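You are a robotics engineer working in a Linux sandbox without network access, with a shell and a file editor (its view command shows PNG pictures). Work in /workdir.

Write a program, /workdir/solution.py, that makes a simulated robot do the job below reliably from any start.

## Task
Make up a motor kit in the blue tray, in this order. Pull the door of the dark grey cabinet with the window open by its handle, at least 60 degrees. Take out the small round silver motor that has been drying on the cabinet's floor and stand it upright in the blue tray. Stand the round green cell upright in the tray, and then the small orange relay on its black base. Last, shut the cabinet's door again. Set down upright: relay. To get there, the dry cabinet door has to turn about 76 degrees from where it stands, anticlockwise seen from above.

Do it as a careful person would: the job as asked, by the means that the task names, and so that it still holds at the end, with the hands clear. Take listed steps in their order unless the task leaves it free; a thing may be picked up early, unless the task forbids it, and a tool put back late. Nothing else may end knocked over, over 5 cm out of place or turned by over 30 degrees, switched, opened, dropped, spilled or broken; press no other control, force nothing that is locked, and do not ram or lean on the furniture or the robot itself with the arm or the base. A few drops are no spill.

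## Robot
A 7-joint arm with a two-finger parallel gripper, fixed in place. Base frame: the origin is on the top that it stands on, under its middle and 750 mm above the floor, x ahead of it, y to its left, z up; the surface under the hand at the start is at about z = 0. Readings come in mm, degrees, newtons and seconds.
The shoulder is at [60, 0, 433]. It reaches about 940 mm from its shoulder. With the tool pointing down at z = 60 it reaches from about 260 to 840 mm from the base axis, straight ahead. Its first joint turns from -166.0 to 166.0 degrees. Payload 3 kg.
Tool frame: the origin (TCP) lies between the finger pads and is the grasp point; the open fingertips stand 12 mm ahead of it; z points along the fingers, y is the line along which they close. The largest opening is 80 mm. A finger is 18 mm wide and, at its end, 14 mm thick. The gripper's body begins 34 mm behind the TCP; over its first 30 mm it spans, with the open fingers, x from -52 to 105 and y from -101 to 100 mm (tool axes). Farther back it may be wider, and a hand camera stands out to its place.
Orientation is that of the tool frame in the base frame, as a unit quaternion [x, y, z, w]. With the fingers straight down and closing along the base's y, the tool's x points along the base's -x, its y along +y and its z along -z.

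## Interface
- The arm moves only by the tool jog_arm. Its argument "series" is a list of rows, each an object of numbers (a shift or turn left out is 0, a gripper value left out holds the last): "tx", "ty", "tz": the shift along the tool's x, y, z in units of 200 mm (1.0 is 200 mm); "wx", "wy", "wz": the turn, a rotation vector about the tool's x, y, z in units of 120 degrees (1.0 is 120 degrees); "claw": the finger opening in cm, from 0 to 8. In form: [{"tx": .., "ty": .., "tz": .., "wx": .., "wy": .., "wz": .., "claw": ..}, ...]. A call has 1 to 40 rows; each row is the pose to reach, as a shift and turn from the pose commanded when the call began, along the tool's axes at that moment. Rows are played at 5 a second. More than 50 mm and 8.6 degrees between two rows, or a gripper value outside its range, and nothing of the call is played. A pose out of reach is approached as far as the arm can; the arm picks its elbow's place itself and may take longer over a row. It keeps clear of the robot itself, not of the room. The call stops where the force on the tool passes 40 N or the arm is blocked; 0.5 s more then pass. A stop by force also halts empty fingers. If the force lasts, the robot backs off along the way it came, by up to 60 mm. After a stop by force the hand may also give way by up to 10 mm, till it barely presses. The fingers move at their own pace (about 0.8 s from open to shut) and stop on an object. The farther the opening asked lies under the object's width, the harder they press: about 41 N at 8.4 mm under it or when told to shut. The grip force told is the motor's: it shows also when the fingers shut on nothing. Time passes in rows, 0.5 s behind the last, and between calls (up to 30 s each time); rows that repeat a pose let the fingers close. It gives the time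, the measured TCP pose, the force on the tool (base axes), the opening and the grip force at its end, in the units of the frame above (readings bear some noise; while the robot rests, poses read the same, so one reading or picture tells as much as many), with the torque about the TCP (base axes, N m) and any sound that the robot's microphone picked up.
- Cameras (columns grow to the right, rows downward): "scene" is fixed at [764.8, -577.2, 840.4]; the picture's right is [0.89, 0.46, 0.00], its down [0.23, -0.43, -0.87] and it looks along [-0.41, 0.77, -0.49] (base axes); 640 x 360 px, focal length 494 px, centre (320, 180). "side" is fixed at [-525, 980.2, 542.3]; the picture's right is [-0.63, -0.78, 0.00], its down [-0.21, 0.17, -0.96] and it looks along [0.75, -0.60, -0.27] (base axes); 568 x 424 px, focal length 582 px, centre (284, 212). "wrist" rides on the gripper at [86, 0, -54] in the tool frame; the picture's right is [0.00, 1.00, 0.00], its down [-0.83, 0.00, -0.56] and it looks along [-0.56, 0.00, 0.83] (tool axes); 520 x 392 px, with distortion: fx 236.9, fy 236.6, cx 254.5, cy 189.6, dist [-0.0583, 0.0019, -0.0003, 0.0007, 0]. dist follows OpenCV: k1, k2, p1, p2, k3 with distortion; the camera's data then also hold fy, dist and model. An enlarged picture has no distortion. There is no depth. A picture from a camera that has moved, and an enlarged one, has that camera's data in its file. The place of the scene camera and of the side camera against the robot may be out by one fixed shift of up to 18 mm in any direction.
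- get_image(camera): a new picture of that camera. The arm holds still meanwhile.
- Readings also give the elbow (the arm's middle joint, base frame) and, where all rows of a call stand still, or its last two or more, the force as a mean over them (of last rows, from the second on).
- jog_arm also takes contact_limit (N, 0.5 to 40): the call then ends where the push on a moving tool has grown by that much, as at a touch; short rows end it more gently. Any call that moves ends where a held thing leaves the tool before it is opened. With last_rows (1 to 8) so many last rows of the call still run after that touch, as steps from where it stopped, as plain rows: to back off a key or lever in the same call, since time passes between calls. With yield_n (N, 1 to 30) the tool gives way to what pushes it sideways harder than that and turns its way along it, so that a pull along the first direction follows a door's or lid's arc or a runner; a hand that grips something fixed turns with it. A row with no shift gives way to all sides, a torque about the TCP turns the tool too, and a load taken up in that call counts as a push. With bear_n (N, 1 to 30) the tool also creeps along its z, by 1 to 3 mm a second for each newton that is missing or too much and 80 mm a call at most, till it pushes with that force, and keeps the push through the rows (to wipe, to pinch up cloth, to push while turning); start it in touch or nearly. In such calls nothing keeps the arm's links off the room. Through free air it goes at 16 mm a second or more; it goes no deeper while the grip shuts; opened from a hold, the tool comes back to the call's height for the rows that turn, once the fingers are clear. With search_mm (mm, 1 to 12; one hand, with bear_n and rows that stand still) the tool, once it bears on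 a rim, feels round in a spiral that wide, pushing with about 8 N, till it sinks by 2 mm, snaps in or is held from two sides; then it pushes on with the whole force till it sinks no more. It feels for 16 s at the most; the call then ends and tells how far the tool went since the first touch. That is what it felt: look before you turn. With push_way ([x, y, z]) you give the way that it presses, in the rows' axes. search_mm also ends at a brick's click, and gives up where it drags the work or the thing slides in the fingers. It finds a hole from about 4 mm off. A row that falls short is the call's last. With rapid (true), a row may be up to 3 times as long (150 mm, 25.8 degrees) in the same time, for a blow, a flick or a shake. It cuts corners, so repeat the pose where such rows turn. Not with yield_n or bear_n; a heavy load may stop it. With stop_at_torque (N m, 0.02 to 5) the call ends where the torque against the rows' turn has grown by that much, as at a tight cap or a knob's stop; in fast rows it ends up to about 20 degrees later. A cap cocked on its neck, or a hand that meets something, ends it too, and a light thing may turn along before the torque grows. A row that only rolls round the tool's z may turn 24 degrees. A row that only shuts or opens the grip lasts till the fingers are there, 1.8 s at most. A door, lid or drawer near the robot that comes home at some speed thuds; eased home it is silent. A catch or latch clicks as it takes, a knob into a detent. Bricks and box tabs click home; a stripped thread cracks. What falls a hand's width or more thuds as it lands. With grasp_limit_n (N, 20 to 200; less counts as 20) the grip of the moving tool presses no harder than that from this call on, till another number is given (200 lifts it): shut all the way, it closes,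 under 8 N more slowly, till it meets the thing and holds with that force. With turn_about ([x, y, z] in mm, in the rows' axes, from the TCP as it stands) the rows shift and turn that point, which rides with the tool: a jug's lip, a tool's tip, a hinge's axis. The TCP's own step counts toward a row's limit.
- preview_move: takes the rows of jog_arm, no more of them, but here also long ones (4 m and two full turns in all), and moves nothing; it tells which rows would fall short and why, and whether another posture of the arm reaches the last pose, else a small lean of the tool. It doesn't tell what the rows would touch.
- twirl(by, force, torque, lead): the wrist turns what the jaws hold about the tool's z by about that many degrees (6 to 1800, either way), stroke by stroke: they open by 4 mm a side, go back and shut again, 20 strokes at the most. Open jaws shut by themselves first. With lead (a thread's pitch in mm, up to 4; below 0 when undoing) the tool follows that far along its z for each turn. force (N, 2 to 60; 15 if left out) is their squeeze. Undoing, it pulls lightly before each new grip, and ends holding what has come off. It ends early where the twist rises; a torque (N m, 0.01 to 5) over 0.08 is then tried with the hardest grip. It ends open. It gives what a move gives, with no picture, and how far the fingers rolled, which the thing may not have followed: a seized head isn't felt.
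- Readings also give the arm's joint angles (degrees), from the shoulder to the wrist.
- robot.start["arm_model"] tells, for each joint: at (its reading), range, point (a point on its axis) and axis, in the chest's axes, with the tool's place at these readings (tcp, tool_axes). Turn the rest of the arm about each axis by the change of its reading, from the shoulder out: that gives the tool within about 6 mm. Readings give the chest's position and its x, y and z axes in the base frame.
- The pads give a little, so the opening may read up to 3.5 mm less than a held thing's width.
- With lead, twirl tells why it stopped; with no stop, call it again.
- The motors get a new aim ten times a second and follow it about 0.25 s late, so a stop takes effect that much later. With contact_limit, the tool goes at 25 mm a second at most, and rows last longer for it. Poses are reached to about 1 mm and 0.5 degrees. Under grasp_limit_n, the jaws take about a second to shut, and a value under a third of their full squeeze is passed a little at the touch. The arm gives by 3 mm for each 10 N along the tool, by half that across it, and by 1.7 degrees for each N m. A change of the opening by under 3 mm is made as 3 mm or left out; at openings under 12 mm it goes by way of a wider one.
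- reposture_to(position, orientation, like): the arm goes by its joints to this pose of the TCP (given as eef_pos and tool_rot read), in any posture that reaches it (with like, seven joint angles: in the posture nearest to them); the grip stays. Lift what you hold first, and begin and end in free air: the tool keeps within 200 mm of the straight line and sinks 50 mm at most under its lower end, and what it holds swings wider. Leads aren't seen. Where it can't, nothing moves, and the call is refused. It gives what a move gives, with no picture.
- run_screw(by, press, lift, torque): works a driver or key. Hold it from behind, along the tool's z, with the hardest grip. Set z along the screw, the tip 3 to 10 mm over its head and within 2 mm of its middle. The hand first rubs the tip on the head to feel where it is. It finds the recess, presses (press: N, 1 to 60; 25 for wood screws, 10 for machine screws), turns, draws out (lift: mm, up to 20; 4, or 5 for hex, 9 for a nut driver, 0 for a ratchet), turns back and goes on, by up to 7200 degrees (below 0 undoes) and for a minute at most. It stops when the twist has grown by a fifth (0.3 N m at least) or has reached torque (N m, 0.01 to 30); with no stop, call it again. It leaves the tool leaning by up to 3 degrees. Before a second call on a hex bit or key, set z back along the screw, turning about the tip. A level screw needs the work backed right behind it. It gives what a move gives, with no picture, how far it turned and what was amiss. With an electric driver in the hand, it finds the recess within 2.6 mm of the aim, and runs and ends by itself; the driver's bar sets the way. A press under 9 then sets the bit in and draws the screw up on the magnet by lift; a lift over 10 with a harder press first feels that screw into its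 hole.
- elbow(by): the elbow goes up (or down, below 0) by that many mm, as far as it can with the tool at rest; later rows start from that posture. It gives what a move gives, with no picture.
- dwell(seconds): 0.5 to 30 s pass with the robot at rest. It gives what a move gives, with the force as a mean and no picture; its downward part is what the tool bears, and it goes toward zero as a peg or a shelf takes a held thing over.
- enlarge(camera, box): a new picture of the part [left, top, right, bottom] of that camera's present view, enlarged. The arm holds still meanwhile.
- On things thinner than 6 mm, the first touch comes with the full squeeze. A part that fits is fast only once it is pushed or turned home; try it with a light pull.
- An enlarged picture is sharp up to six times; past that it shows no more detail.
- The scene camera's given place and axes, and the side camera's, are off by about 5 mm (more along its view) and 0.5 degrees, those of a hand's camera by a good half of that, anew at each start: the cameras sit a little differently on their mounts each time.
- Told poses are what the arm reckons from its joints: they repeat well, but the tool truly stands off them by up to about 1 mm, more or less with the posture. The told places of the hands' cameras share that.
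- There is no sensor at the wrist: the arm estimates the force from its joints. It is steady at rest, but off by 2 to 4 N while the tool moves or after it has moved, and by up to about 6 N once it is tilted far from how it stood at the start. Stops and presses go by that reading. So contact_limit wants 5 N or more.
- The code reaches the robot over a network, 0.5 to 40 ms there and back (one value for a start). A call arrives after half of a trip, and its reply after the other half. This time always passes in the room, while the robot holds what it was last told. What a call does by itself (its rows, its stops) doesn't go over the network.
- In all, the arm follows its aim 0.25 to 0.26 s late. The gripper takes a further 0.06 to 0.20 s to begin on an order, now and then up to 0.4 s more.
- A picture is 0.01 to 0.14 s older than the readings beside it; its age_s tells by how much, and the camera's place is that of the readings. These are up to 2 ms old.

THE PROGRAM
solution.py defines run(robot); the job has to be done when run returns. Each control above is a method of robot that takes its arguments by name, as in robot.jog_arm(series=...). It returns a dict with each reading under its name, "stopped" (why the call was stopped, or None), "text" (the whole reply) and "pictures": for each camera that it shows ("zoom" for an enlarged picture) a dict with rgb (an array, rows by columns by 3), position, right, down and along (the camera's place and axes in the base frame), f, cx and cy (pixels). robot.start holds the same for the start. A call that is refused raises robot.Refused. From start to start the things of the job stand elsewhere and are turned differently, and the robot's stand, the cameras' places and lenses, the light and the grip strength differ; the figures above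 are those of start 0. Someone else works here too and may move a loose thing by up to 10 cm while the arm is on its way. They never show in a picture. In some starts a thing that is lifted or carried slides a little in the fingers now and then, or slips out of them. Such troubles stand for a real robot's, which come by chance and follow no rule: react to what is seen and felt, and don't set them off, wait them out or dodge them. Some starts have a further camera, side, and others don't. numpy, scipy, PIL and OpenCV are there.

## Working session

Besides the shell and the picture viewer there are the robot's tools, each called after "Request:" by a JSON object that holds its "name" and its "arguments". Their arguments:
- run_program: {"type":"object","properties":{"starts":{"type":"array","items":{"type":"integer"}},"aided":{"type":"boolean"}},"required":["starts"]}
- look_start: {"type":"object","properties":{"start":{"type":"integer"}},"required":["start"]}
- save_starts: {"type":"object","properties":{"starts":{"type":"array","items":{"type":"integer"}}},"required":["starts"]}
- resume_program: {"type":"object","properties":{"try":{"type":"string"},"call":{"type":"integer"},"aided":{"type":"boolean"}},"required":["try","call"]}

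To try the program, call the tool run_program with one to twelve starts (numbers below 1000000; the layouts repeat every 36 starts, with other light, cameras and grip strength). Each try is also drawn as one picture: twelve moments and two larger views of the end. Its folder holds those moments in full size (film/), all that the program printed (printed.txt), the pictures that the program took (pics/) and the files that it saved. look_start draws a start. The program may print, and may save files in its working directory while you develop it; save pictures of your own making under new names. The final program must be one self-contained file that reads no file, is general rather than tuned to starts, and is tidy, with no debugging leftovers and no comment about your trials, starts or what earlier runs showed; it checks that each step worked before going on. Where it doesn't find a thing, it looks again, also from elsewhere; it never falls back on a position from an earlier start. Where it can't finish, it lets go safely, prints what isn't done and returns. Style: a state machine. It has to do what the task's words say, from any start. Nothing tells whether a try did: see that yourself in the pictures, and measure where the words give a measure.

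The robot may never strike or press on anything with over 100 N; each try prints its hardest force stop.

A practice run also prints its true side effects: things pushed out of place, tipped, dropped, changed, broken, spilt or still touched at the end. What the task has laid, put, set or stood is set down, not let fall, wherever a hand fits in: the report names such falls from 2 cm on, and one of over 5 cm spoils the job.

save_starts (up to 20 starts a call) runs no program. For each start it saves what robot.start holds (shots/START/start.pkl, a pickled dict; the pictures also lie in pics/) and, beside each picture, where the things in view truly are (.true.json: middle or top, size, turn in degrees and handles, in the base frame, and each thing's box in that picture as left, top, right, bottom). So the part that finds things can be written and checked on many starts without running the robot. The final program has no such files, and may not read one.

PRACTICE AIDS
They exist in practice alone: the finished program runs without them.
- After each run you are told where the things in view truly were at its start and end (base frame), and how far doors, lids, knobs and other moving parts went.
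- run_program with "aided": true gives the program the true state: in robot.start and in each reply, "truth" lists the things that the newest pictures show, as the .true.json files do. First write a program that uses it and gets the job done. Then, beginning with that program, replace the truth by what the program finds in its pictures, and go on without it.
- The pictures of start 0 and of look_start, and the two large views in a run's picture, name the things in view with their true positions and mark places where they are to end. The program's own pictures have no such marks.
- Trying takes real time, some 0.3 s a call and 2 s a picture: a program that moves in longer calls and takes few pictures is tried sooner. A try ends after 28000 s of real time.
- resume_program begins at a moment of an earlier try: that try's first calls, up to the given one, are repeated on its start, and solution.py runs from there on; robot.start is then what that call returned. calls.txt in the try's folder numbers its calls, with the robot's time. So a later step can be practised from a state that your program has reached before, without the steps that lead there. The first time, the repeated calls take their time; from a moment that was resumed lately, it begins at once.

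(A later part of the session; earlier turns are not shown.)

```bash
cd /workdir; ls; ls src dev; wc -l src/*; cat dev/build.sh; cat src/00_head.py src/10_arm.py src/20_world.py
```

```text
__pycache__
dev
old
pics
runs
shots
solution.py
src
start0
dev:
a.png
aided1.py
b.png
build.sh
build_truth.sh
crops.py
data.py
dbg.py
dbg2.py
doorstudy.py
exp.py
fake.py
fing.py
jig.py
kin.py
lib0.py
mk1.py
mont.py
ov.py
shape.py
sheet.py
spy.py
t_cab.py
t_fing.py
t_fit.py
t_search.py
truth_eyes.py
util.py
v.py

src:
00_head.py
10_arm.py
20_world.py
30_plan.py
35_moves.py
40_robot.py
50_vision.py
60_job.py
   15 src/00_head.py
  138 src/10_arm.py
  199 src/20_world.py
  215 src/30_plan.py
  176 src/35_moves.py
  108 src/40_robot.py
  242 src/50_vision.py
  448 src/60_job.py
 1541 total
# build.sh            -> final file;   build.sh dev [hook] -> with the logging harness
cd /workdir; cat src/00_head.py src/10_arm.py src/20_world.py src/30_plan.py src/35_moves.py src/40_robot.py src/50_vision.py src/60_job.py > solution.py
if [ "$1" = dev ]; then cat dev/spy.py $2 >> solution.py; fi
python -m py_compile solution.py && wc -l solution.py
"""Makes up a motor kit in the blue tray."""

from collections import Counter
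from dataclasses import dataclass, field, replace
from enum import Enum, auto
from functools import cached_property
from itertools import product

import cv2
import numpy as np
from scipy.sparse import csr_matrix
from scipy.sparse.csgraph import dijkstra
from scipy.spatial.distance import cdist
from scipy.spatial.transform import Rotation

# --------------------------------------------------------------------------
# Geometry helpers
# --------------------------------------------------------------------------

UP = np.array([0.0, 0.0, 1.0])


def spin(degrees):
    """Rotation about the vertical."""
    c, s = np.cos(np.radians(degrees)), np.sin(np.radians(degrees))
    return np.array([[c, -s, 0.0], [s, c, 0.0], [0.0, 0.0, 1.0]])


def tipped(degrees):
    """Rotation that tips the vertical over towards x."""
    return Rotation.from_euler("y", degrees, degrees=True).as_matrix()


def heading(vector):
    return float(np.degrees(np.arctan2(vector[1], vector[0])))


def wrap(degrees, period=360.0):
    return (degrees + period / 2) % period - period / 2


def hand(yaw, tilt=0.0):
    """Tool axes with level jaws. The camera looks towards `yaw`; the fingers
    point down, swung towards `yaw` by `tilt` (away from it when negative)."""
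    c, s = np.cos(np.radians(tilt)), np.sin(np.radians(tilt))
    return spin(yaw) @ np.array([[-c, 0.0, s], [0.0, 1.0, 0.0], [-s, 0.0, -c]])


def chain(a, b, radius, count):
    return [(*p, radius) for p in np.linspace(a, b, count)]


# --------------------------------------------------------------------------
# The arm's kinematics and shape
# --------------------------------------------------------------------------

# Spheres (x, y, z, radius) round each link, from the shoulder, all joints at zero.
LINK_SPHERES = {
    2: chain((0, 0, 130), (0, 0, 200), 64, 2),
    3: chain((0, 0, 230), (40, 30, 285), 60, 2) + chain((82, 15, 316), (82, 55, 316), 57, 2),
    4: chain((82, -15, 316), (82, -55, 316), 57, 2) + chain((40, -30, 350), (0, 0, 410), 60, 2),
    5: chain((0, 0, 440), (0, 10, 495), 58, 2) + chain((0, 55, 545), (0, 85, 640), 40, 4)
    + chain((0, 35, 700), (0, 80, 700), 55, 2),
    6: chain((0, -5, 700), (-45, -5, 700), 50, 2) + chain((-88, 0, 665), (-88, 0, 735), 48, 3),
}
# Spheres round the hand, in the tool frame.
HAND_SPHERES = (
    [(0, 0, -135, 48), (0, 0, -110, 42), (0, -50, -125, 30), (0, -70, -122, 24), (0, 85, -100, 20)]
    + chain((0, -86, -54), (0, 86, -54), 20, 11) + chain((0, -80, -76), (0, 80, -76), 26, 7)
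    + chain((-41, -14, -62), (-41, 14, -62), 15, 2) + chain((-41, -14, -82), (-41, 14, -82), 15, 2)
    + chain((40, 0, -90), (70, 0, -74), 10, 3) + [(91, 0, -60, 21)]
)
# Spheres round one finger, y counted outwards from its pad.
FINGER_SPHERES = [(-3, 7, 5, 7.5), (3, 7, 5, 7.5), (0, 8, -6, 10), (0, 13, -18, 11), (0, 16, -30, 12)]


class Kinematics:
    """Forward and inverse kinematics for batches of postures (degrees, mm)."""

    def __init__(self, start):
        model = start["arm_model"]
        chest, axes = np.array(start["chest position"]), np.array(start["chest axes"])
        self.low, self.high = np.array(model["range"], float).T
        self.points = chest + np.array(model["point"]) @ axes
        self.axes = np.array(model["axis"]) @ axes
        self.axes /= np.linalg.norm(self.axes, axis=1, keepdims=True)
        self.tcp = chest + np.array(model["tcp"]) @ axes
        self.tool = Rotation.from_matrix((np.array(model["tool_axes"]) @ axes).T).as_matrix()
        self._rebase(-np.array(model["at"]))
        self.shoulder = self.points[0]

    def _rebase(self, change):
        """Re-express the model at zero joint readings."""
        self.cross = np.cross(np.eye(3)[None], self.axes[:, None, :])
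        turns, shifts = (part[0] for part in self._links(change[None]))
        self.points = np.einsum("jab,jb->ja", turns, self.points) + shifts
        self.axes = np.einsum("jab,jb->ja", turns, self.axes)
        self.tcp, self.tool = turns[6] @ self.tcp + shifts[6], turns[6] @ self.tool
        self.cross = np.cross(np.eye(3)[None], self.axes[:, None, :])

    def _links(self, q):
        a = np.radians(q)[:, :, None, None]
        turns = np.eye(3) + np.sin(a) * self.cross + (1 - np.cos(a)) * (self.cross @ self.cross)
        shifts = self.points - (turns @ self.points[:, :, None])[..., 0]
        for j in range(1, 7):
            shifts[:, j] = shifts[:, j - 1] + (turns[:, j - 1] @ shifts[:, j, :, None])[..., 0]
            turns[:, j] = turns[:, j - 1] @ turns[:, j]
        return turns, shifts

    def forward(self, q):
        """Tool places, tool axes and Jacobians (metres, radians)."""
        turns, shifts = self._links(np.atleast_2d(q))
        place = turns[:, 6] @ self.tcp + shifts[:, 6]
        points = (turns @ self.points[:, :, None])[..., 0] + shifts
        axes = (turns @ self.axes[:, :, None])[..., 0]
        jacobian = np.concatenate([np.cross(axes, place[:, None] - points) / 1000, axes], axis=2)
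        return place, turns[:, 6] @ self.tool, jacobian.transpose(0, 2, 1)

    def track(self, q, place, axes, rounds=3, damping=1e-5, limited=False):
        """Least joint motion to the poses, as the arm makes it; also the miss in mm."""
        q = np.array(np.atleast_2d(q), float)
        for done in range(rounds + 1):
            p, r, jacobian = self.forward(q)
            turn = Rotation.from_matrix(axes @ r.transpose(0, 2, 1)).as_rotvec()
            error = np.concatenate([(place - p) / 1000, turn], axis=1)
            if done == rounds:
                return q, np.linalg.norm(error * [1000, 1000, 1000, 200, 200, 200], axis=1)
            back = jacobian.transpose(0, 2, 1)
            step = np.degrees(back @ np.linalg.solve(jacobian @ back + damping * np.eye(6), error[..., None]))[..., 0]
            q += step / np.maximum(1, np.abs(step).max(axis=1, keepdims=True) / 25)
            if limited:
                q = np.clip(q, self.low + 2, self.high - 2)

    def margin(self, q):
        """Degrees left to the nearest joint stop."""
        return np.minimum(q - self.low, self.high - q).min(axis=-1)

    def spheres(self, q):
        """Centres and radii of the link spheres, with the tool poses."""
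        turns, shifts = self._links(np.atleast_2d(q))
        centres, radii = [], []
        for link, balls in LINK_SPHERES.items():
            balls = np.array(balls, float)
            local = balls[:, :3] + self.shoulder
            centres.append(local @ turns[:, link - 1].transpose(0, 2, 1) + shifts[:, link - 1, None])
            radii.append(balls[:, 3])
        place = turns[:, 6] @ self.tcp + shifts[:, 6]
        return np.concatenate(centres, axis=1), np.concatenate(radii), place, turns[:, 6] @ self.tool


def finger_spheres(opening):
    one = np.array(FINGER_SPHERES, float) + [0, opening / 2, 0, 0]
    return np.vstack([one, one * [1, -1, 1, 1]])
# --------------------------------------------------------------------------
# The things of the job and the room they take up
# --------------------------------------------------------------------------

@dataclass
class Frame:
    """A place, a turn about the vertical and, for a thing that lies, how it is tipped over."""
    origin: np.ndarray
    yaw: float = 0.0
    rest: np.ndarray = field(default_factory=lambda: np.eye(3))

    @property
    def axes(self):
        return spin(self.yaw) @ self.rest

    @property
    def upright(self):
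        return self.rest[2, 2] > 0.9

    def to_base(self, points):
        return self.origin + np.asarray(points, float) @ self.axes.T

    def to_local(self, points):
        return (np.asarray(points, float) - self.origin) @ self.axes

    def shifted(self, shift):
        return replace(self, origin=self.origin + shift)

    def turned(self, degrees, pivot=(0, 0, 0)):
        """Turned about the vertical through one of its own points."""
        turned = replace(self, yaw=self.yaw + degrees)
        return turned.shifted(self.to_base(pivot) - turned.to_base(pivot))

    def box(self, low, high, rounding=0.0):
        """An obstacle: middle, half sizes, yaw and the radius of its upright edges."""
        low, high = np.array(low, float), np.array(high, float)
        return np.r_[self.to_base((low + high) / 2), np.abs(self.rest) @ (high - low) / 2, self.yaw, rounding]


@dataclass(frozen=True)
class Solid:
    """A box, or the upright cylinder within it."""
    low: tuple
    high: tuple
    colour: str = None
    is_round: bool = False


class Shape:
    """Solids that make up a thing. Its frame has the origin under its foot and z along its height."""

    def __init__(self, *solids):
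        self.solids = solids
        self.corners = np.array([corner for solid in solids for corner in product(*zip(solid.low, solid.high))], float)
        self.low, self.high = self.corners.min(axis=0), self.corners.max(axis=0)
        self.middle, self.size = (self.low + self.high) / 2, self.high - self.low

    def boxes(self, frame):
        return [frame.box(solid.low, solid.high) for solid in self.solids]

    def resting(self, spot, yaw, rest=np.eye(3)):
        """Its frame when it rests on a level surface with its middle over the spot."""
        frame = Frame(np.zeros(3), yaw, rest)
        return frame.shifted(spot - [*frame.to_base(self.middle)[:2], frame.to_base(self.corners)[:, 2].min()])


class Part(Shape):
    """A part of the kit, with the ways to take it: (axis that the jaws close along, width, height)."""

    def __init__(self, name, solids, grips):
        super().__init__(*solids)
        self.name, self.grips = name, grips
        self.is_round = solids[0].is_round
        rolls = {0: 90} if self.is_round else {0: 95, 90: 100, 180: 95, 270: 100}
        self.lying_rests = [tipped(angle) @ spin(roll) for roll, angle in rolls.items()]

    def boxes(self, frame):
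        return [frame.box(self.low, self.high, self.high[0] if self.is_round and frame.upright else 0)]


def cylinder(radius, foot, top, colour=None, x=0.0):
    return Solid((x - radius, -radius, foot), (x + radius, radius, top), colour, True)


MOTOR = Part("motor", [cylinder(13.4, 0, 3.5), cylinder(13.2, 3.5, 37), cylinder(4.5, 37, 40),
                       cylinder(3.5, 42.5, 49, "orange")], [(1, 27, 24), (1, 27, 30)])
CELL = Part("cell", [cylinder(13, 0, 49.8, "green"), cylinder(4, 49.8, 50)], [(1, 26, 31), (1, 26, 42)])
RELAY = Part("relay", [Solid((-15, -11, 0), (15, 11, 4), "black"), cylinder(8, 4, 22, "orange", x=-4.5),
                       Solid((8.5, -7, 4), (11.5, 7, 24), "orange"), Solid((-13, -6, 24), (13, 6, 26))],
             [(1, 16, 17.5), (0, 26, 17.5)])
KIT = (MOTOR, CELL, RELAY)

TRAY_FLOOR = 3.0
TRAY = Shape(*(Solid(low, high, "blue") for low, high in (
    ((-75, -60, 0), (-72, 60, 30)), ((72, -60, 0), (75, 60, 30)), ((-75, -60, 0), (75, -57, 30)),
    ((-75, 57, 0), (75, 60, 30)), ((-75, -60, 0), (75, 60, TRAY_FLOOR)))))
TRAY_WALLS = Shape(*TRAY.solids[:4])

# The cabinet's frame: origin on the bench under the hinge, x into the cabinet, y along the shut door.
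CABINET_FLOOR = 100.0
HANDLE, HANDLE_WIDTH = np.array([-40.0, 333.0, 250.0]), 10.0
DOOR = Shape(Solid((-8, -3, 100), (10, 357, 400), "dark"), Solid((-8.5, 23, 125), (10.5, 331, 376), "dark"))
HANDLE_BAR = Shape(Solid((-46, 327, 188), (-34, 339, 312)), Solid((-46, 327, 188), (0, 339, 200)),
                   Solid((-46, 327, 300), (0, 339, 312)))
CABINET = Shape(Solid((11, -3, 0), (291, 357, 400), "dark"), Solid((10, 7, 12), (11, 347, 96), "pale"),
                Solid((9, 180, 36), (10, 256, 66), "dark"), *DOOR.solids)
CABINET_PANEL = Shape(Solid((10, 7, 12), (11, 347, 96), "pale"), Solid((9, 180, 36), (10, 256, 66), "black"),
                      Solid((-8, -3, 100), (10, 357, 123), "black"))
# The cabinet's base, back, roof, sides, shelf and switch.
CABINET_WALLS = Shape(*(Solid(*corners) for corners in (
    ((8, -3, 0), (291, 357, CABINET_FLOOR)), ((270, -3, 0), (291, 357, 400)), ((10, -3, 384), (291, 357, 400)),
    ((10, -3, 0), (291, 14, 400)), ((10, 341, 0), (291, 357, 400)), ((55, -3, 276), (291, 357, 286)),
    ((-6, 298, 22), (10, 329, 70)))))
# Room kept for the bench's instruments, which stand beyond the cabinet's hinge side.
INSTRUMENTS = Shape(*(Solid(*corners) for corners in (
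    ((-1200, -600, 0), (300, -150, 150)), ((-1200, -600, 0), (300, -200, 370)), ((-536, -74, 0), (-404, 38, 41)),
    ((-529, -66, 40), (-412, 33, 66)), ((-504, 30, 57), (-436, 58, 67)))))

BASE = Frame(np.zeros(3))
# The bench itself, with the flat things that lie on it, and with small things that may stand on it.
BENCH_TOP, BENCH_FLATS, BENCH_CLUTTER = ([BASE.box((-3000, -3000, -100), (3000, 3000, z))] for z in (0, 20, 50))
# Until the cabinet is found, anything of its height may stand anywhere round the robot.
UNKNOWN = [BASE.turned(yaw).box((400, -3000, 0), (3000, 3000, 410)) for yaw in range(0, 360, 45)]
STAND_PLATE = Shape(Solid((-210, -138, 57), (143, 215, 101)))
STAND = STAND_PLATE.boxes(BASE) + [BASE.box((-130, -130, 0), (130, 130, 70), 130),
                                   BASE.box((-205, 130, 100), (-135, 200, 1200), 35)]
OWN_COLUMN = [BASE.box((-95, -95, 100), (135, 95, 200), 70), BASE.box((-10, -70, 100), (130, 70, 400), 70),
              BASE.box((-55, -115, 365), (175, 115, 500), 115)]


def distance_to(boxes, points):
    """Distance from each point to the nearest of the boxes."""
    points = np.asarray(points, np.float32)
    x, y, z = points[..., 0], points[..., 1], points[..., 2]
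    nearest = np.full(x.shape, 1e4, np.float32)
    for cx, cy, cz, hx, hy, hz, yaw, rounding in np.array(boxes, np.float32):
        c, s = np.cos(np.radians(yaw)), np.sin(np.radians(yaw))
        a = np.abs((x - cx) * c + (y - cy) * s) - hx + rounding
        b = np.abs((y - cy) * c - (x - cx) * s) - hy + rounding
        flat = np.hypot(np.maximum(a, 0), np.maximum(b, 0)) + np.minimum(np.maximum(a, b), 0) - rounding
        tall = np.abs(z - cz) - hz
        solid = np.hypot(np.maximum(flat, 0), np.maximum(tall, 0)) + np.minimum(np.maximum(flat, tall), 0)
        nearest = np.minimum(nearest, solid)
    return nearest


@dataclass
class Room:
    """Where things were last seen."""
    cabinet: Frame = None
    door_angle: float = 0.0
    tray: Frame = None
    parts: dict = field(default_factory=dict)

    @property
    def door(self):
        return self.cabinet and self.cabinet.turned(self.door_angle)

    def things(self, without=None):
        """The shapes that stand on the bench, each with its frame."""
        things = [(CABINET_WALLS, self.cabinet), (DOOR, self.door), (HANDLE_BAR, self.door),
                  (TRAY_WALLS, self.tray), *self.parts.items()]
        return [(shape, frame) for shape, frame in things if frame and shape is not without]

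    def boxes(self, without=None):
        """All that the arm has to clear, the bench's top apart."""
        if not self.cabinet:
            return STAND + UNKNOWN
        things = self.things(without) + [(INSTRUMENTS, self.cabinet)]
        return STAND + [box for shape, frame in things for box in shape.boxes(frame)]

    def in_tray(self, point):
        return self.tray is not None and (np.abs(self.tray.to_local(point)[:2]) < TRAY.high[:2] - 6).all()

    def in_cabinet(self, point):
        x, y, _ = self.cabinet.to_local(point)
        return 10 < x < 291 and -3 < y < 357

    def floor_under(self, point):
        height = CABINET_FLOOR if self.in_cabinet(point) else TRAY_FLOOR if self.in_tray(point) else 0.0
        return np.array([point[0], point[1], height])

    def middle_of(self, part):
        return self.parts[part].to_base(part.middle)

    def stands_in_tray(self, part):
        return part in self.parts and self.parts[part].upright and self.in_tray(self.middle_of(part))

    def move_tray(self, tray):
        """Takes the tray's new place; what stands in it has gone along."""
        if self.tray:
            tray = replace(tray, yaw=self.tray.yaw + wrap(tray.yaw - self.tray.yaw, 180))
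            for part, frame in self.parts.items():
                if self.in_tray(self.middle_of(part)):
                    origin = tray.to_base(self.tray.to_local(frame.origin))
                    self.parts[part] = Frame(origin, frame.yaw + tray.yaw - self.tray.yaw, frame.rest)
        self.tray = tray
```

```bash
cd /workdir; cat src/30_plan.py src/35_moves.py src/40_robot.py
```

```text
# --------------------------------------------------------------------------
# Planning
# --------------------------------------------------------------------------

# Clearance of links, hand, fingers and load in mm: the least accepted, enough, and in travel.
LEAST_GAP = np.array([12.0, 4.0, 1.5, 3.0])
AMPLE_GAP = np.array([50.0, 22.0, 9.0, 15.0])
TRAVEL_GAP = np.array([25.0, 15.0, 12.0, 10.0])


@dataclass
class Setting:
    """What the arm has to clear, with the jaws' opening and a load's spheres in the tool frame."""
    boxes: list
    opening: float
    load: np.ndarray = None


@dataclass
class Option:
    """Tool poses to be followed, what they are for and, once planned, the postures at their ends."""
    poses: list
    cost: float = 0.0
    choice: object = None
    posture: np.ndarray = None
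    last_posture: np.ndarray = None


def between(a, b, count):
    """`count` poses on the straight way from pose a, left out, to pose b."""
    turn = Rotation.from_matrix(a[1].T @ b[1]).as_rotvec()
    shares = np.arange(1, count + 1) / count
    turns = a[1] @ Rotation.from_rotvec(shares[:, None] * turn).as_matrix()
    return [(a[0] + (b[0] - a[0]) * share, axes) for share, axes in zip(shares, turns)]


def slide(places, axes):
    """Poses with fixed axes through the places, three to each leg."""
    legs = [np.linspace(a, b, 4)[1:] for a, b in zip(places, places[1:])]
    return [(place, axes) for place in np.vstack([places[0], *legs])]


def crowding(gaps):
    """Cost of clearances; infinite where one is too small."""
    cost = 10 * (np.clip((AMPLE_GAP - gaps) / (AMPLE_GAP - LEAST_GAP), 0, None) ** 2).sum(axis=-1)
    return np.where((gaps >= LEAST_GAP).all(axis=-1), cost, np.inf)


def hand_gaps(place, axes, setting):
    """Clearances at tool poses, with the links left out."""
    gaps = np.full((len(place), 4), 1e3)
    groups = (np.array(HAND_SPHERES, float), finger_spheres(setting.opening), setting.load)
    for column, balls in enumerate(groups, 1):
        if balls is not None:
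            centres = place[:, None] + balls[:, :3] @ axes.transpose(0, 2, 1)
            gaps[:, column] = (distance_to(setting.boxes + OWN_COLUMN, centres) - balls[:, 3]).min(axis=1)
    return gaps


def stacked(options):
    """The places and the axes of all the Options' poses, as two arrays."""
    return (np.array([[pose[k] for pose in option.poses] for option in options]) for k in (0, 1))


def shortlist(options, settings):
    """The Options that leave room for the hand, cheapest first, and their costs with that room counted in."""
    if not options:
        return [], []
    places, axes = stacked(options)
    gaps = [hand_gaps(places[:, k], axes[:, k], setting) for k, setting in enumerate(settings)]
    costs = [option.cost for option in options] + crowding(np.min(gaps, axis=0))
    order = np.argsort(costs)[:np.isfinite(costs).sum()]
    return [options[n] for n in order], costs[order]


def distinct(ranked, count):
    """The first of the ranked Options whose postures differ from each other."""
    kept = []
    for option in ranked:
        if len(kept) < count and all(np.abs(option.posture - other.posture).max() > 25 for other in kept):
            kept.append(option)
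    return kept


class Planner:
    """Picks postures and ways that keep the arm, the hand and its load clear."""

    WEIGHTS = np.array([1.0, 1.0, 0.8, 0.8, 0.5, 0.5, 0.3])

    def __init__(self, kinematics):
        self.arm = kinematics
        self.random = np.random.default_rng(0)

    def gaps(self, q, setting):
        centres, radii, place, axes = self.arm.spheres(q)
        gaps = hand_gaps(place, axes, setting)
        wrist = slice(-len(LINK_SPHERES[6]) - 2, None)
        gaps[:, 0] = np.minimum((distance_to(setting.boxes, centres) - radii).min(axis=1),
                                (distance_to(OWN_COLUMN, centres[:, wrist]) - radii[wrist]).min(axis=1))
        return gaps

    def postures(self, place, axes, count=900):
        """Postures for the poses, from `count` scattered guesses, and the number of the pose of each."""
        owner = np.arange(count) % len(place)
        reach = place[owner] - self.arm.shoulder
        azimuth = np.degrees(np.arctan2(reach[:, 1], reach[:, 0]))
        roll = azimuth - np.degrees(np.arctan2(-axes[owner, 0, 1], axes[owner, 1, 1]))
        swing, lean, twist = self.random.normal([0, 10, 0], [45, 25, 70], (count, 3)).T
        seeds = np.column_stack(np.broadcast_arrays(azimuth + swing, lean, -swing, 140, twist, 30, roll - twist))
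        middle = (self.arm.low + self.arm.high) / 2
        q = np.clip(middle + wrap(seeds - middle), self.arm.low + 5, self.arm.high - 5)
        q, miss = self.arm.track(q, place[owner], axes[owner], rounds=20, damping=1e-3, limited=True)
        return q[miss < 0.5], owner[miss < 0.5]

    def rank(self, options, settings, current, onward=False):
        """The Options that can be followed, with postures, best first. Each step has its Setting.
        They begin in any posture, or `onward` from the current one."""
        options, rough = shortlist(options, settings)
        ranked, size = [], 300 if onward else 36
        for first in range(0, len(options), size):
            batch = options[first:first + size]
            if ranked and ranked[0].cost < rough[first] + 3:
                break
            places, axes = stacked(batch)
            if onward:
                start, owner = np.tile(current, (len(batch), 1)), np.arange(len(batch))
            else:
                start, owner = self.postures(places[:, 0], axes[:, 0])
            if len(start):
                costs, end = self._route_costs(start, places[owner], axes[owner], settings)
                costs += 0.025 * np.linalg.norm((start - current) * self.WEIGHTS, axis=1)
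                ranked += [replace(batch[n], cost=batch[n].cost + cost, posture=q, last_posture=last)
                           for n, cost, q, last in zip(owner, costs, start, end) if cost < np.inf]
                ranked.sort(key=lambda option: option.cost)
        return ranked

    def _route_costs(self, q, places, axes, settings):
        """Follows the poses as the arm would: the cost of clearance, joint stops and joint speed, and the last posture."""
        gaps, margin = np.full((len(q), 4), 1e3), np.full(len(q), 1e3)
        jump, miss, lean = np.zeros(len(q)), np.zeros(len(q)), np.zeros(len(q))
        for k, setting in enumerate(settings):
            moved, error = self.arm.track(q, places[:, k], axes[:, k])
            jump, miss, q = np.maximum(jump, np.abs(moved - q).max(axis=1)), np.maximum(miss, error), moved
            gaps, margin = np.minimum(gaps, self.gaps(q, setting)), np.minimum(margin, self.arm.margin(q))
            lean = np.maximum(lean, np.abs(np.sin(np.radians(q[:, 1])) * np.sin(np.radians(q[:, 2]))))
        cost = crowding(gaps) + 8 * np.clip(1 - margin / 20, 0, None) ** 2 + 0.05 * np.clip(jump - 6, 0, None) ** 2
        return np.where((margin > 2) & (miss < 1) & (jump < 22), cost + 5 * lean ** 2, np.inf), q

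    def way(self, start, goal, setting):
        """Postures that lead from start to goal through free air, or None."""
        ends = list(zip((start, goal), self.gaps(np.array([start, goal]), setting)))

        def clear(a, b):
            return self._leg_is_clear(a, b, setting, ends)

        if clear(start, goal):
            return [goal]
        for spread, count in ((150, 150), (450, 600)):
            corners = self._search(np.vstack([start, goal, self._waypoints(setting, ends, spread, count)]), clear)
            if corners is not None:
                way = [start]
                while len(corners):
                    far = next(k for k in reversed(range(len(corners))) if k == 0 or clear(way[-1], corners[k]))
                    way.append(corners[far])
                    corners = corners[far + 1:]
                return way[1:]
        return None

    def _search(self, nodes, clear, neighbours=14):
        """The shortest clear chain of nodes from the first to the second. Legs are checked when they come up."""
        lengths = cdist(nodes * self.WEIGHTS, nodes * self.WEIGHTS)
        near = lengths.argsort(axis=1).argsort(axis=1) <= neighbours
        near[:2] = True
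        lengths = np.where(near | near.T, lengths ** 1.3, 0)
        graph, checked = csr_matrix(lengths), set()
        for _ in range(500):
            towards = dijkstra(graph, indices=1, return_predecessors=True)[1]
            if towards[0] < 0:
                break
            chain = [0]
            while chain[-1] != 1:
                chain.append(towards[chain[-1]])
            for a, b in zip(chain, chain[1:]):
                if (a, b) not in checked and not clear(nodes[a], nodes[b]):
                    graph[a, b] = graph[b, a] = np.inf
                    break
                checked.add((a, b))
            else:
                return nodes[chain[1:]]
        return None

    def _is_free(self, q, setting, ends):
        """Which postures keep the clearance for travel; near the way's ends their own is enough."""
        need = TRAVEL_GAP
        for end, gaps in ends:
            need = np.minimum(need, gaps - 2 + 0.3 * np.linalg.norm((q - end) * self.WEIGHTS, axis=1, keepdims=True))
        return (self.gaps(q, setting) >= need).all(axis=1)

    def _leg_is_clear(self, a, b, setting, ends):
        length = np.linalg.norm((b - a) * self.WEIGHTS)
        return all(self._is_free(np.linspace(a, b, 3 + int(length / spacing)), setting, ends).all() for spacing in (9.0, 1.5))

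    def _waypoints(self, setting, ends, spread, count):
        """Free postures beside the direct way, with the tool shifted by up to about `spread` mm."""
        (start, _), (goal, _) = ends
        share = np.clip(self.random.uniform(-0.4, 1.4, (5 * count, 1)), 0, 1)
        scale = self.random.uniform(0.05, 1, (len(share), 1))
        q = start + share * (goal - start)
        place, axes, _ = self.arm.forward(q)
        place += spread * scale * self.random.normal([0, 0, 0.6], 0.5, place.shape)
        q, _ = self.arm.track(q, place, axes, rounds=6, damping=1e-2, limited=True)
        q += spread / 20 * scale * self.random.normal(size=q.shape)
        return q[self._is_free(q, setting, ends) & (self.arm.margin(q) > 4)][:count]


# --------------------------------------------------------------------------
# The moves of the job, each as Options with their Settings
# --------------------------------------------------------------------------

CAMERA_PLACE = np.array([86.0, 0.0, -54.0])
CAMERA_PITCH = 34.0
# The rows of the wrist picture that the fingers leave free, and how far their middle lies off the camera's axis.
FREE_ROWS, FREE_ROWS_OFFSET = 250, 12.0
HANDLE_OPENING = 32.0
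PICK_PLAYS, RELEASE_PLAY = (24.0, 16.0), 14.0
LOWEST_TCP = 17.0
HOVER = 42.0
LEANS = (0, -10, 10, -20, 20, -30, 30, -40, 38, -50, 45, -60, 60, -66, -75, 75, -90, 90, -105, 105)
SLOTS = [np.array([x, y, TRAY_FLOOR]) for x in (-46, -23, 0, 23, 46) for y in (-30, 0, 30)]
# Spots on the bare strip of bench in front of the cabinet, in its frame.
BENCH_SPOTS = [np.array([x, y, 0.0]) for x in range(-440, -90, 70) for y in (160, 225, 290)]


@dataclass
class Hold:
    """How a part sits in the hand: the axis that the jaws close along, its width there, and the
    hand's height over its foot and tilt when it is upright."""
    part: Part
    side: int
    width: float
    height: float
    lean: float

    @property
    def cost(self):
        return abs(self.lean) / 6 + (self.height - self.part.grips[0][2]) / 2 + 8 * (self.side == 0)

    @property
    def turn(self):
        return 90 * (self.side == 0)

    def in_hand(self, points):
        return (points - self.height * UP) @ hand(self.turn, self.lean)

    def pose_for(self, spot, yaw, tip=0.0):
        """The tool's pose when the part rests on the spot, tipped by so many degrees to spare the hand its lean."""
        axes = hand(yaw, self.lean - np.copysign(tip, self.lean))
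        return spot + max(LOWEST_TCP, -(self.in_hand(self.part.corners) @ axes[2]).min()) * UP, axes

    def spheres(self, sag=0.0):
        heights = np.linspace(12 - sag, self.part.size[2] - 10, 4)
        return np.column_stack([self.in_hand(heights[:, None] * UP), np.full(4, self.part.size[0] / 2 + 1)])


def holds(part):
    """The ways to hold a part, the plainest first."""
    return sorted((Hold(part, *grip, lean) for grip in part.grips for lean in LEANS), key=lambda hold: hold.cost)


def views(room, target, yaws, pitches, distances, setting):
    """Poses that show the target in the wrist picture; earlier values are preferred."""
    hiders = STAND + [box for shape, frame in room.things() if shape not in KIT for box in shape.boxes(frame)]
    options = []
    for (i, yaw), (j, pitch), (k, distance) in product(enumerate(yaws), enumerate(pitches), enumerate(distances)):
        eye = target - distance * hand(yaw, pitch)[:, 2]
        axes = hand(yaw, pitch + FREE_ROWS_OFFSET - CAMERA_PITCH)
        hidden = distance_to(hiders, np.linspace(eye, target, 60)[:-12]).min() < 5
        options.append(Option([(eye - axes @ CAMERA_PLACE, axes)], 0.5 * i + 2 * j + 2 * k + 30 * hidden))
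    return options, [setting]


def retreats(pose, setting):
    """A hand's width away from where the tool is: back, up, or in between."""
    place, axes = pose
    back, level = -axes[:, 2], -axes[:, 2] * [1, 1, 0]
    ways = [length * way / np.linalg.norm(way) for length in (60, 30) for way in (back, back + UP, UP, level + 0.2 * UP)]
    return [Option([(place + way / 2, axes), (place + way, axes)], n) for n, way in enumerate(ways)], [setting] * 2


def handle_pose(door, tilt, rise, lead):
    return door.to_base(HANDLE + rise * UP), hand(door.yaw + lead, tilt)


def swings(room, goal):
    """Onto the door's handle, round the hinge to the goal angle, and off again."""
    angles = np.linspace(room.door_angle, goal, 21)
    options = []
    for (tilt, rise), lead in product(((35, 40), (45, 20), (45, 0), (52, -20), (55, 10)), (0, 8, 15, 20, 25)):
        arc = [handle_pose(room.cabinet.turned(angle), tilt, rise, lead) for angle in angles]
        onto, off = ([(place - back * axes[:, 2], axes) for back in (22, 45)] for place, axes in (arc[0], arc[-1]))
        options.append(Option(onto[::-1] + arc + off, choice=(tilt, rise, lead)))
    steps = np.r_[angles[0], angles[0], angles, goal, goal]
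    return options, [Setting(replace(room, door_angle=angle).boxes() + BENCH_TOP, HANDLE_OPENING) for angle in steps]


def picks(room, hold, play):
    """Onto a part with the jaws `play` mm wider than it, up a little and away with it."""
    part, frame = hold.part, room.parts[hold.part]
    place = frame.to_base(hold.height * UP)
    place[2] = max(place[2], room.floor_under(place)[2] + LOWEST_TCP)
    lifted = place + 12 * UP
    options = []
    for turn in range(0, 360, 10):
        axes = frame.axes @ hand(turn, hold.lean)
        askew = 0 if part.is_round else abs(wrap(turn - hold.turn, 180))
        if askew > 30 or abs(axes[2, 1]) > 0.1 or axes[2, 2] > -0.4:
            continue
        if room.in_cabinet(place):
            away = lifted - (room.cabinet.to_local(place)[0] + 45) * room.cabinet.axes[:, 0]
        else:
            away = lifted + 15 * UP - 20 * axes[:, 2]
        cost = hold.cost + askew / 4 + (PICK_PLAYS[0] - play)
        options.append(Option(slide([place - 70 * axes[:, 2], place, lifted, away], axes), cost, (hold, play)))
    boxes = room.boxes(without=part) + BENCH_TOP
    return options, [Setting(boxes, hold.width + play)] * 4 + [Setting(boxes, hold.width)] * 6


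def placings(room, hold, spots, costs, tip=0.0):
    """Down onto one of the spots, and back with the jaws opened."""
    options = []
    for (spot, cost), yaw in product(zip(spots, costs), range(0, 360, 15)):
        place, axes = hold.pose_for(spot, room.tray.yaw + yaw, tip)
        down, back = slide([place + HOVER * UP, place], axes), slide([place, place + 30 * UP - 40 * axes[:, 2]], axes)
        options.append(Option(down + back, cost, spot))
    boxes = room.boxes(without=hold.part)
    loaded, empty = Setting(boxes, hold.width, hold.spheres()), Setting(boxes + BENCH_TOP, hold.width + RELEASE_PLAY)
    return options, [loaded] * 4 + [empty] * 4


def into_tray(room, hold):
    """Placings in the tray, weighed by how little room they leave for the relay's low grip."""
    spots = room.tray.to_base(SLOTS)
    costs = np.zeros(len(spots))
    if hold.part is not RELAY and not room.stands_in_tray(RELAY):
        low = holds(RELAY)[0]
        poses = [low.pose_for(spot, room.tray.yaw + yaw) for spot in spots for yaw in range(0, 360, 15)]
        place, axes = (np.array(column) for column in zip(*poses))
        setting = Setting(room.boxes(without=hold.part), low.width + RELEASE_PLAY, low.spheres())
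        gaps = hand_gaps(place, axes, setting)
        for n, spot in enumerate(spots):
            taken = hand_gaps(place, axes, replace(setting, boxes=hold.part.boxes(Frame(spot))))
            costs[n] = -4 * np.log(1e-4 + np.exp(-crowding(np.minimum(gaps, taken)) / 3).sum())
    return placings(room, hold, spots, costs - costs.min())


def onto_bench(room, hold, tip):
    """Placings on the bench, the further from other things the better."""
    spots = [spot for spot in room.cabinet.to_base(BENCH_SPOTS) if not room.in_tray(spot)]
    clearance = distance_to(room.boxes(without=hold.part), spots + 25 * UP)
    return placings(room, hold, spots, np.clip(130 - clearance, 0, None) / 10, tip)


def stood_on_bench(room, hold):
    """A squat part may be set on the edge of its foot, from where it settles upright."""
    return onto_bench(room, hold, 0 if hold.part.is_round or abs(hold.lean) < 35 else 20)


def laid_on_bench(room, hold):
    return onto_bench(room, hold, 90)


def carries(room, hold, start, destination):
    """From the start pose to the likeliest of the destination's placings, low over the bench where there is room."""
    options, settings = destination(room, hold)
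    for option in options:
        option.cost += np.degrees(Rotation.from_matrix(start[1].T @ option.poses[0][1]).magnitude()) / 30
    ways = []
    for placing in shortlist(options, settings)[0][:60]:
        hover = placing.poses[0]
        across = spin(heading(hover[0] - start[0]))[:, 1]
        turning = [axes for _, axes in between(start, hover, 18)]
        for rise, aside in product((0, 30, 70), (0, 70, -70, 160, -160)):
            first, last = (np.r_[place[:2], hover[0][2] + rise] for place, _ in (start, hover))
            bend = (first + last) / 2 + aside * across
            level = [*np.linspace(first, bend, 10)[1:], *np.linspace(bend, last, 10)[1:]]
            poses = [(first, start[1]), *zip(level, turning), *placing.poses]
            ways.append(Option(poses, placing.cost + rise / 10 + abs(aside) / 70, placing.choice))
    aloft = Setting(room.boxes(without=hold.part) + BENCH_FLATS, hold.width, hold.spheres(sag=5))
    return ways, [aloft] * 19 + settings


# --------------------------------------------------------------------------
# Driving the robot
# --------------------------------------------------------------------------

class Setback(Exception):
    """A step did not work out."""


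class Arm:
    """The robot's controls, in poses of the base frame."""

    def __init__(self, robot):
        self.robot = robot
        self.kinematics = Kinematics(robot.start)
        self.planner = Planner(self.kinematics)
        self.held_width = None
        self._note(robot.start)

    def _note(self, reply):
        self.place = np.array(reply["eef_pos"], float)
        self.axes = Rotation.from_quat(reply["tool_rot"]).as_matrix()
        self.joints = np.array(reply["joint angles"], float)
        self.force = np.array(reply["contact_force"], float)
        self.opening = reply["opening"]
        self.stopped = reply.get("stopped")
        self.clicked = "click" in reply.get("text", "")
        if self.held_width and self.opening < self.held_width - 7:
            self.held_width = None
            raise Setback("what the jaws held has slipped")

    @property
    def pose(self):
        return self.place, self.axes

    def follow(self, poses, origin=None, **options):
        """Plays poses as rows, counted from `origin` or else the measured pose. False if stopped."""
        place, axes = origin or self.pose
        rows = []
        for goal_place, goal_axes in poses:
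            shift = axes.T @ (goal_place - place) / 200
            turn = Rotation.from_matrix(axes.T @ goal_axes).as_rotvec(degrees=True) / 120
            rows.append(dict(zip(("tx", "ty", "tz", "wx", "wy", "wz"), map(float, (*shift, *turn)))))
        self._note(self.robot.jog_arm(series=rows, **options))
        return not self.stopped

    def trace(self, poses, step=12.0, **options):
        """Straight from pose to pose, at most `step` mm to a row. False if stopped."""
        rows = [self.pose]
        for place, axes in poses:
            turn = np.degrees(Rotation.from_matrix(rows[-1][1].T @ axes).magnitude())
            rows += between(rows[-1], (place, axes), 1 + int(max(np.linalg.norm(place - rows[-1][0]) / step, turn / 5)))
        rows = rows[1:] + rows[-1:]
        return all(self.follow(rows[k:k + 40], **options) for k in range(0, len(rows), 40))

    def move(self, *poses, **options):
        """Like trace, for moves that should touch nothing."""
        if not self.trace(poses, **options):
            raise Setback(f"the hand was stopped ({self.stopped})")

    def feel_down(self, place):
        """Slowly down to the place, or till something bears the hand's load. True at a touch."""
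        touches = []
        while len(touches) < 5 and not self.trace([(place, self.axes)], step=1.5, contact_limit=6):
            if touches and abs(touches[-1] - self.place[2]) < 2:
                break
            touches.append(self.place[2])
            self.trace([(self.place + 3 * UP, self.axes)], step=2)
        return bool(self.stopped)

    def open(self, opening):
        self.held_width = None
        self._note(self.robot.jog_arm(series=[{"claw": float(opening) / 10}] * 2))

    def grip(self, width):
        """Shuts the jaws on a thing of that width, and watches from then on that it stays."""
        self._note(self.robot.jog_arm(series=[{"claw": 0.0}] * 2))
        if not -5 < self.opening - width < 9:
            raise Setback(f"the jaws shut to {self.opening:.0f} mm, not to {width:.0f} mm")
        self.held_width = width

    def rank(self, options, settings, onward=False):
        return self.planner.rank(options, settings, self.joints, onward)

    def begin(self, ranked, setting):
        """Travels to the beginning of the first of the ranked Options that has a free way, and returns it."""
        for option in distinct(ranked, 4):
            way = self.planner.way(self.joints, option.posture, setting)
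            if way:
                for corner in way:
                    self._travel(corner)
                return option
        raise Setback("there is no free way for the arm" if ranked else "the arm has no room there")

    def _travel(self, goal):
        """To a posture, in hops short enough to stay on the planned way, and gently with a load."""
        hop = 15 if self.held_width else 45
        count = 1 + int(np.linalg.norm((goal - self.joints) * Planner.WEIGHTS) / hop)
        for q in np.linspace(self.joints, goal, count + 1)[1:]:
            (place,), (axes,), _ = self.kinematics.forward(q)
            try:
                self._note(self.robot.reposture_to(position=place.tolist(), like=q.tolist(),
                                                   orientation=Rotation.from_matrix(axes).as_quat().tolist()))
            except self.robot.Refused:
                self.move(*((p[0], a[0]) for p, a, _ in map(self.kinematics.forward, np.linspace(self.joints, q, 5)[1:])))
            if self.stopped or np.abs(self.joints - q).max() > 25:
                raise Setback(f"the arm did not get along its way ({self.stopped or 'it took another posture'})")
```

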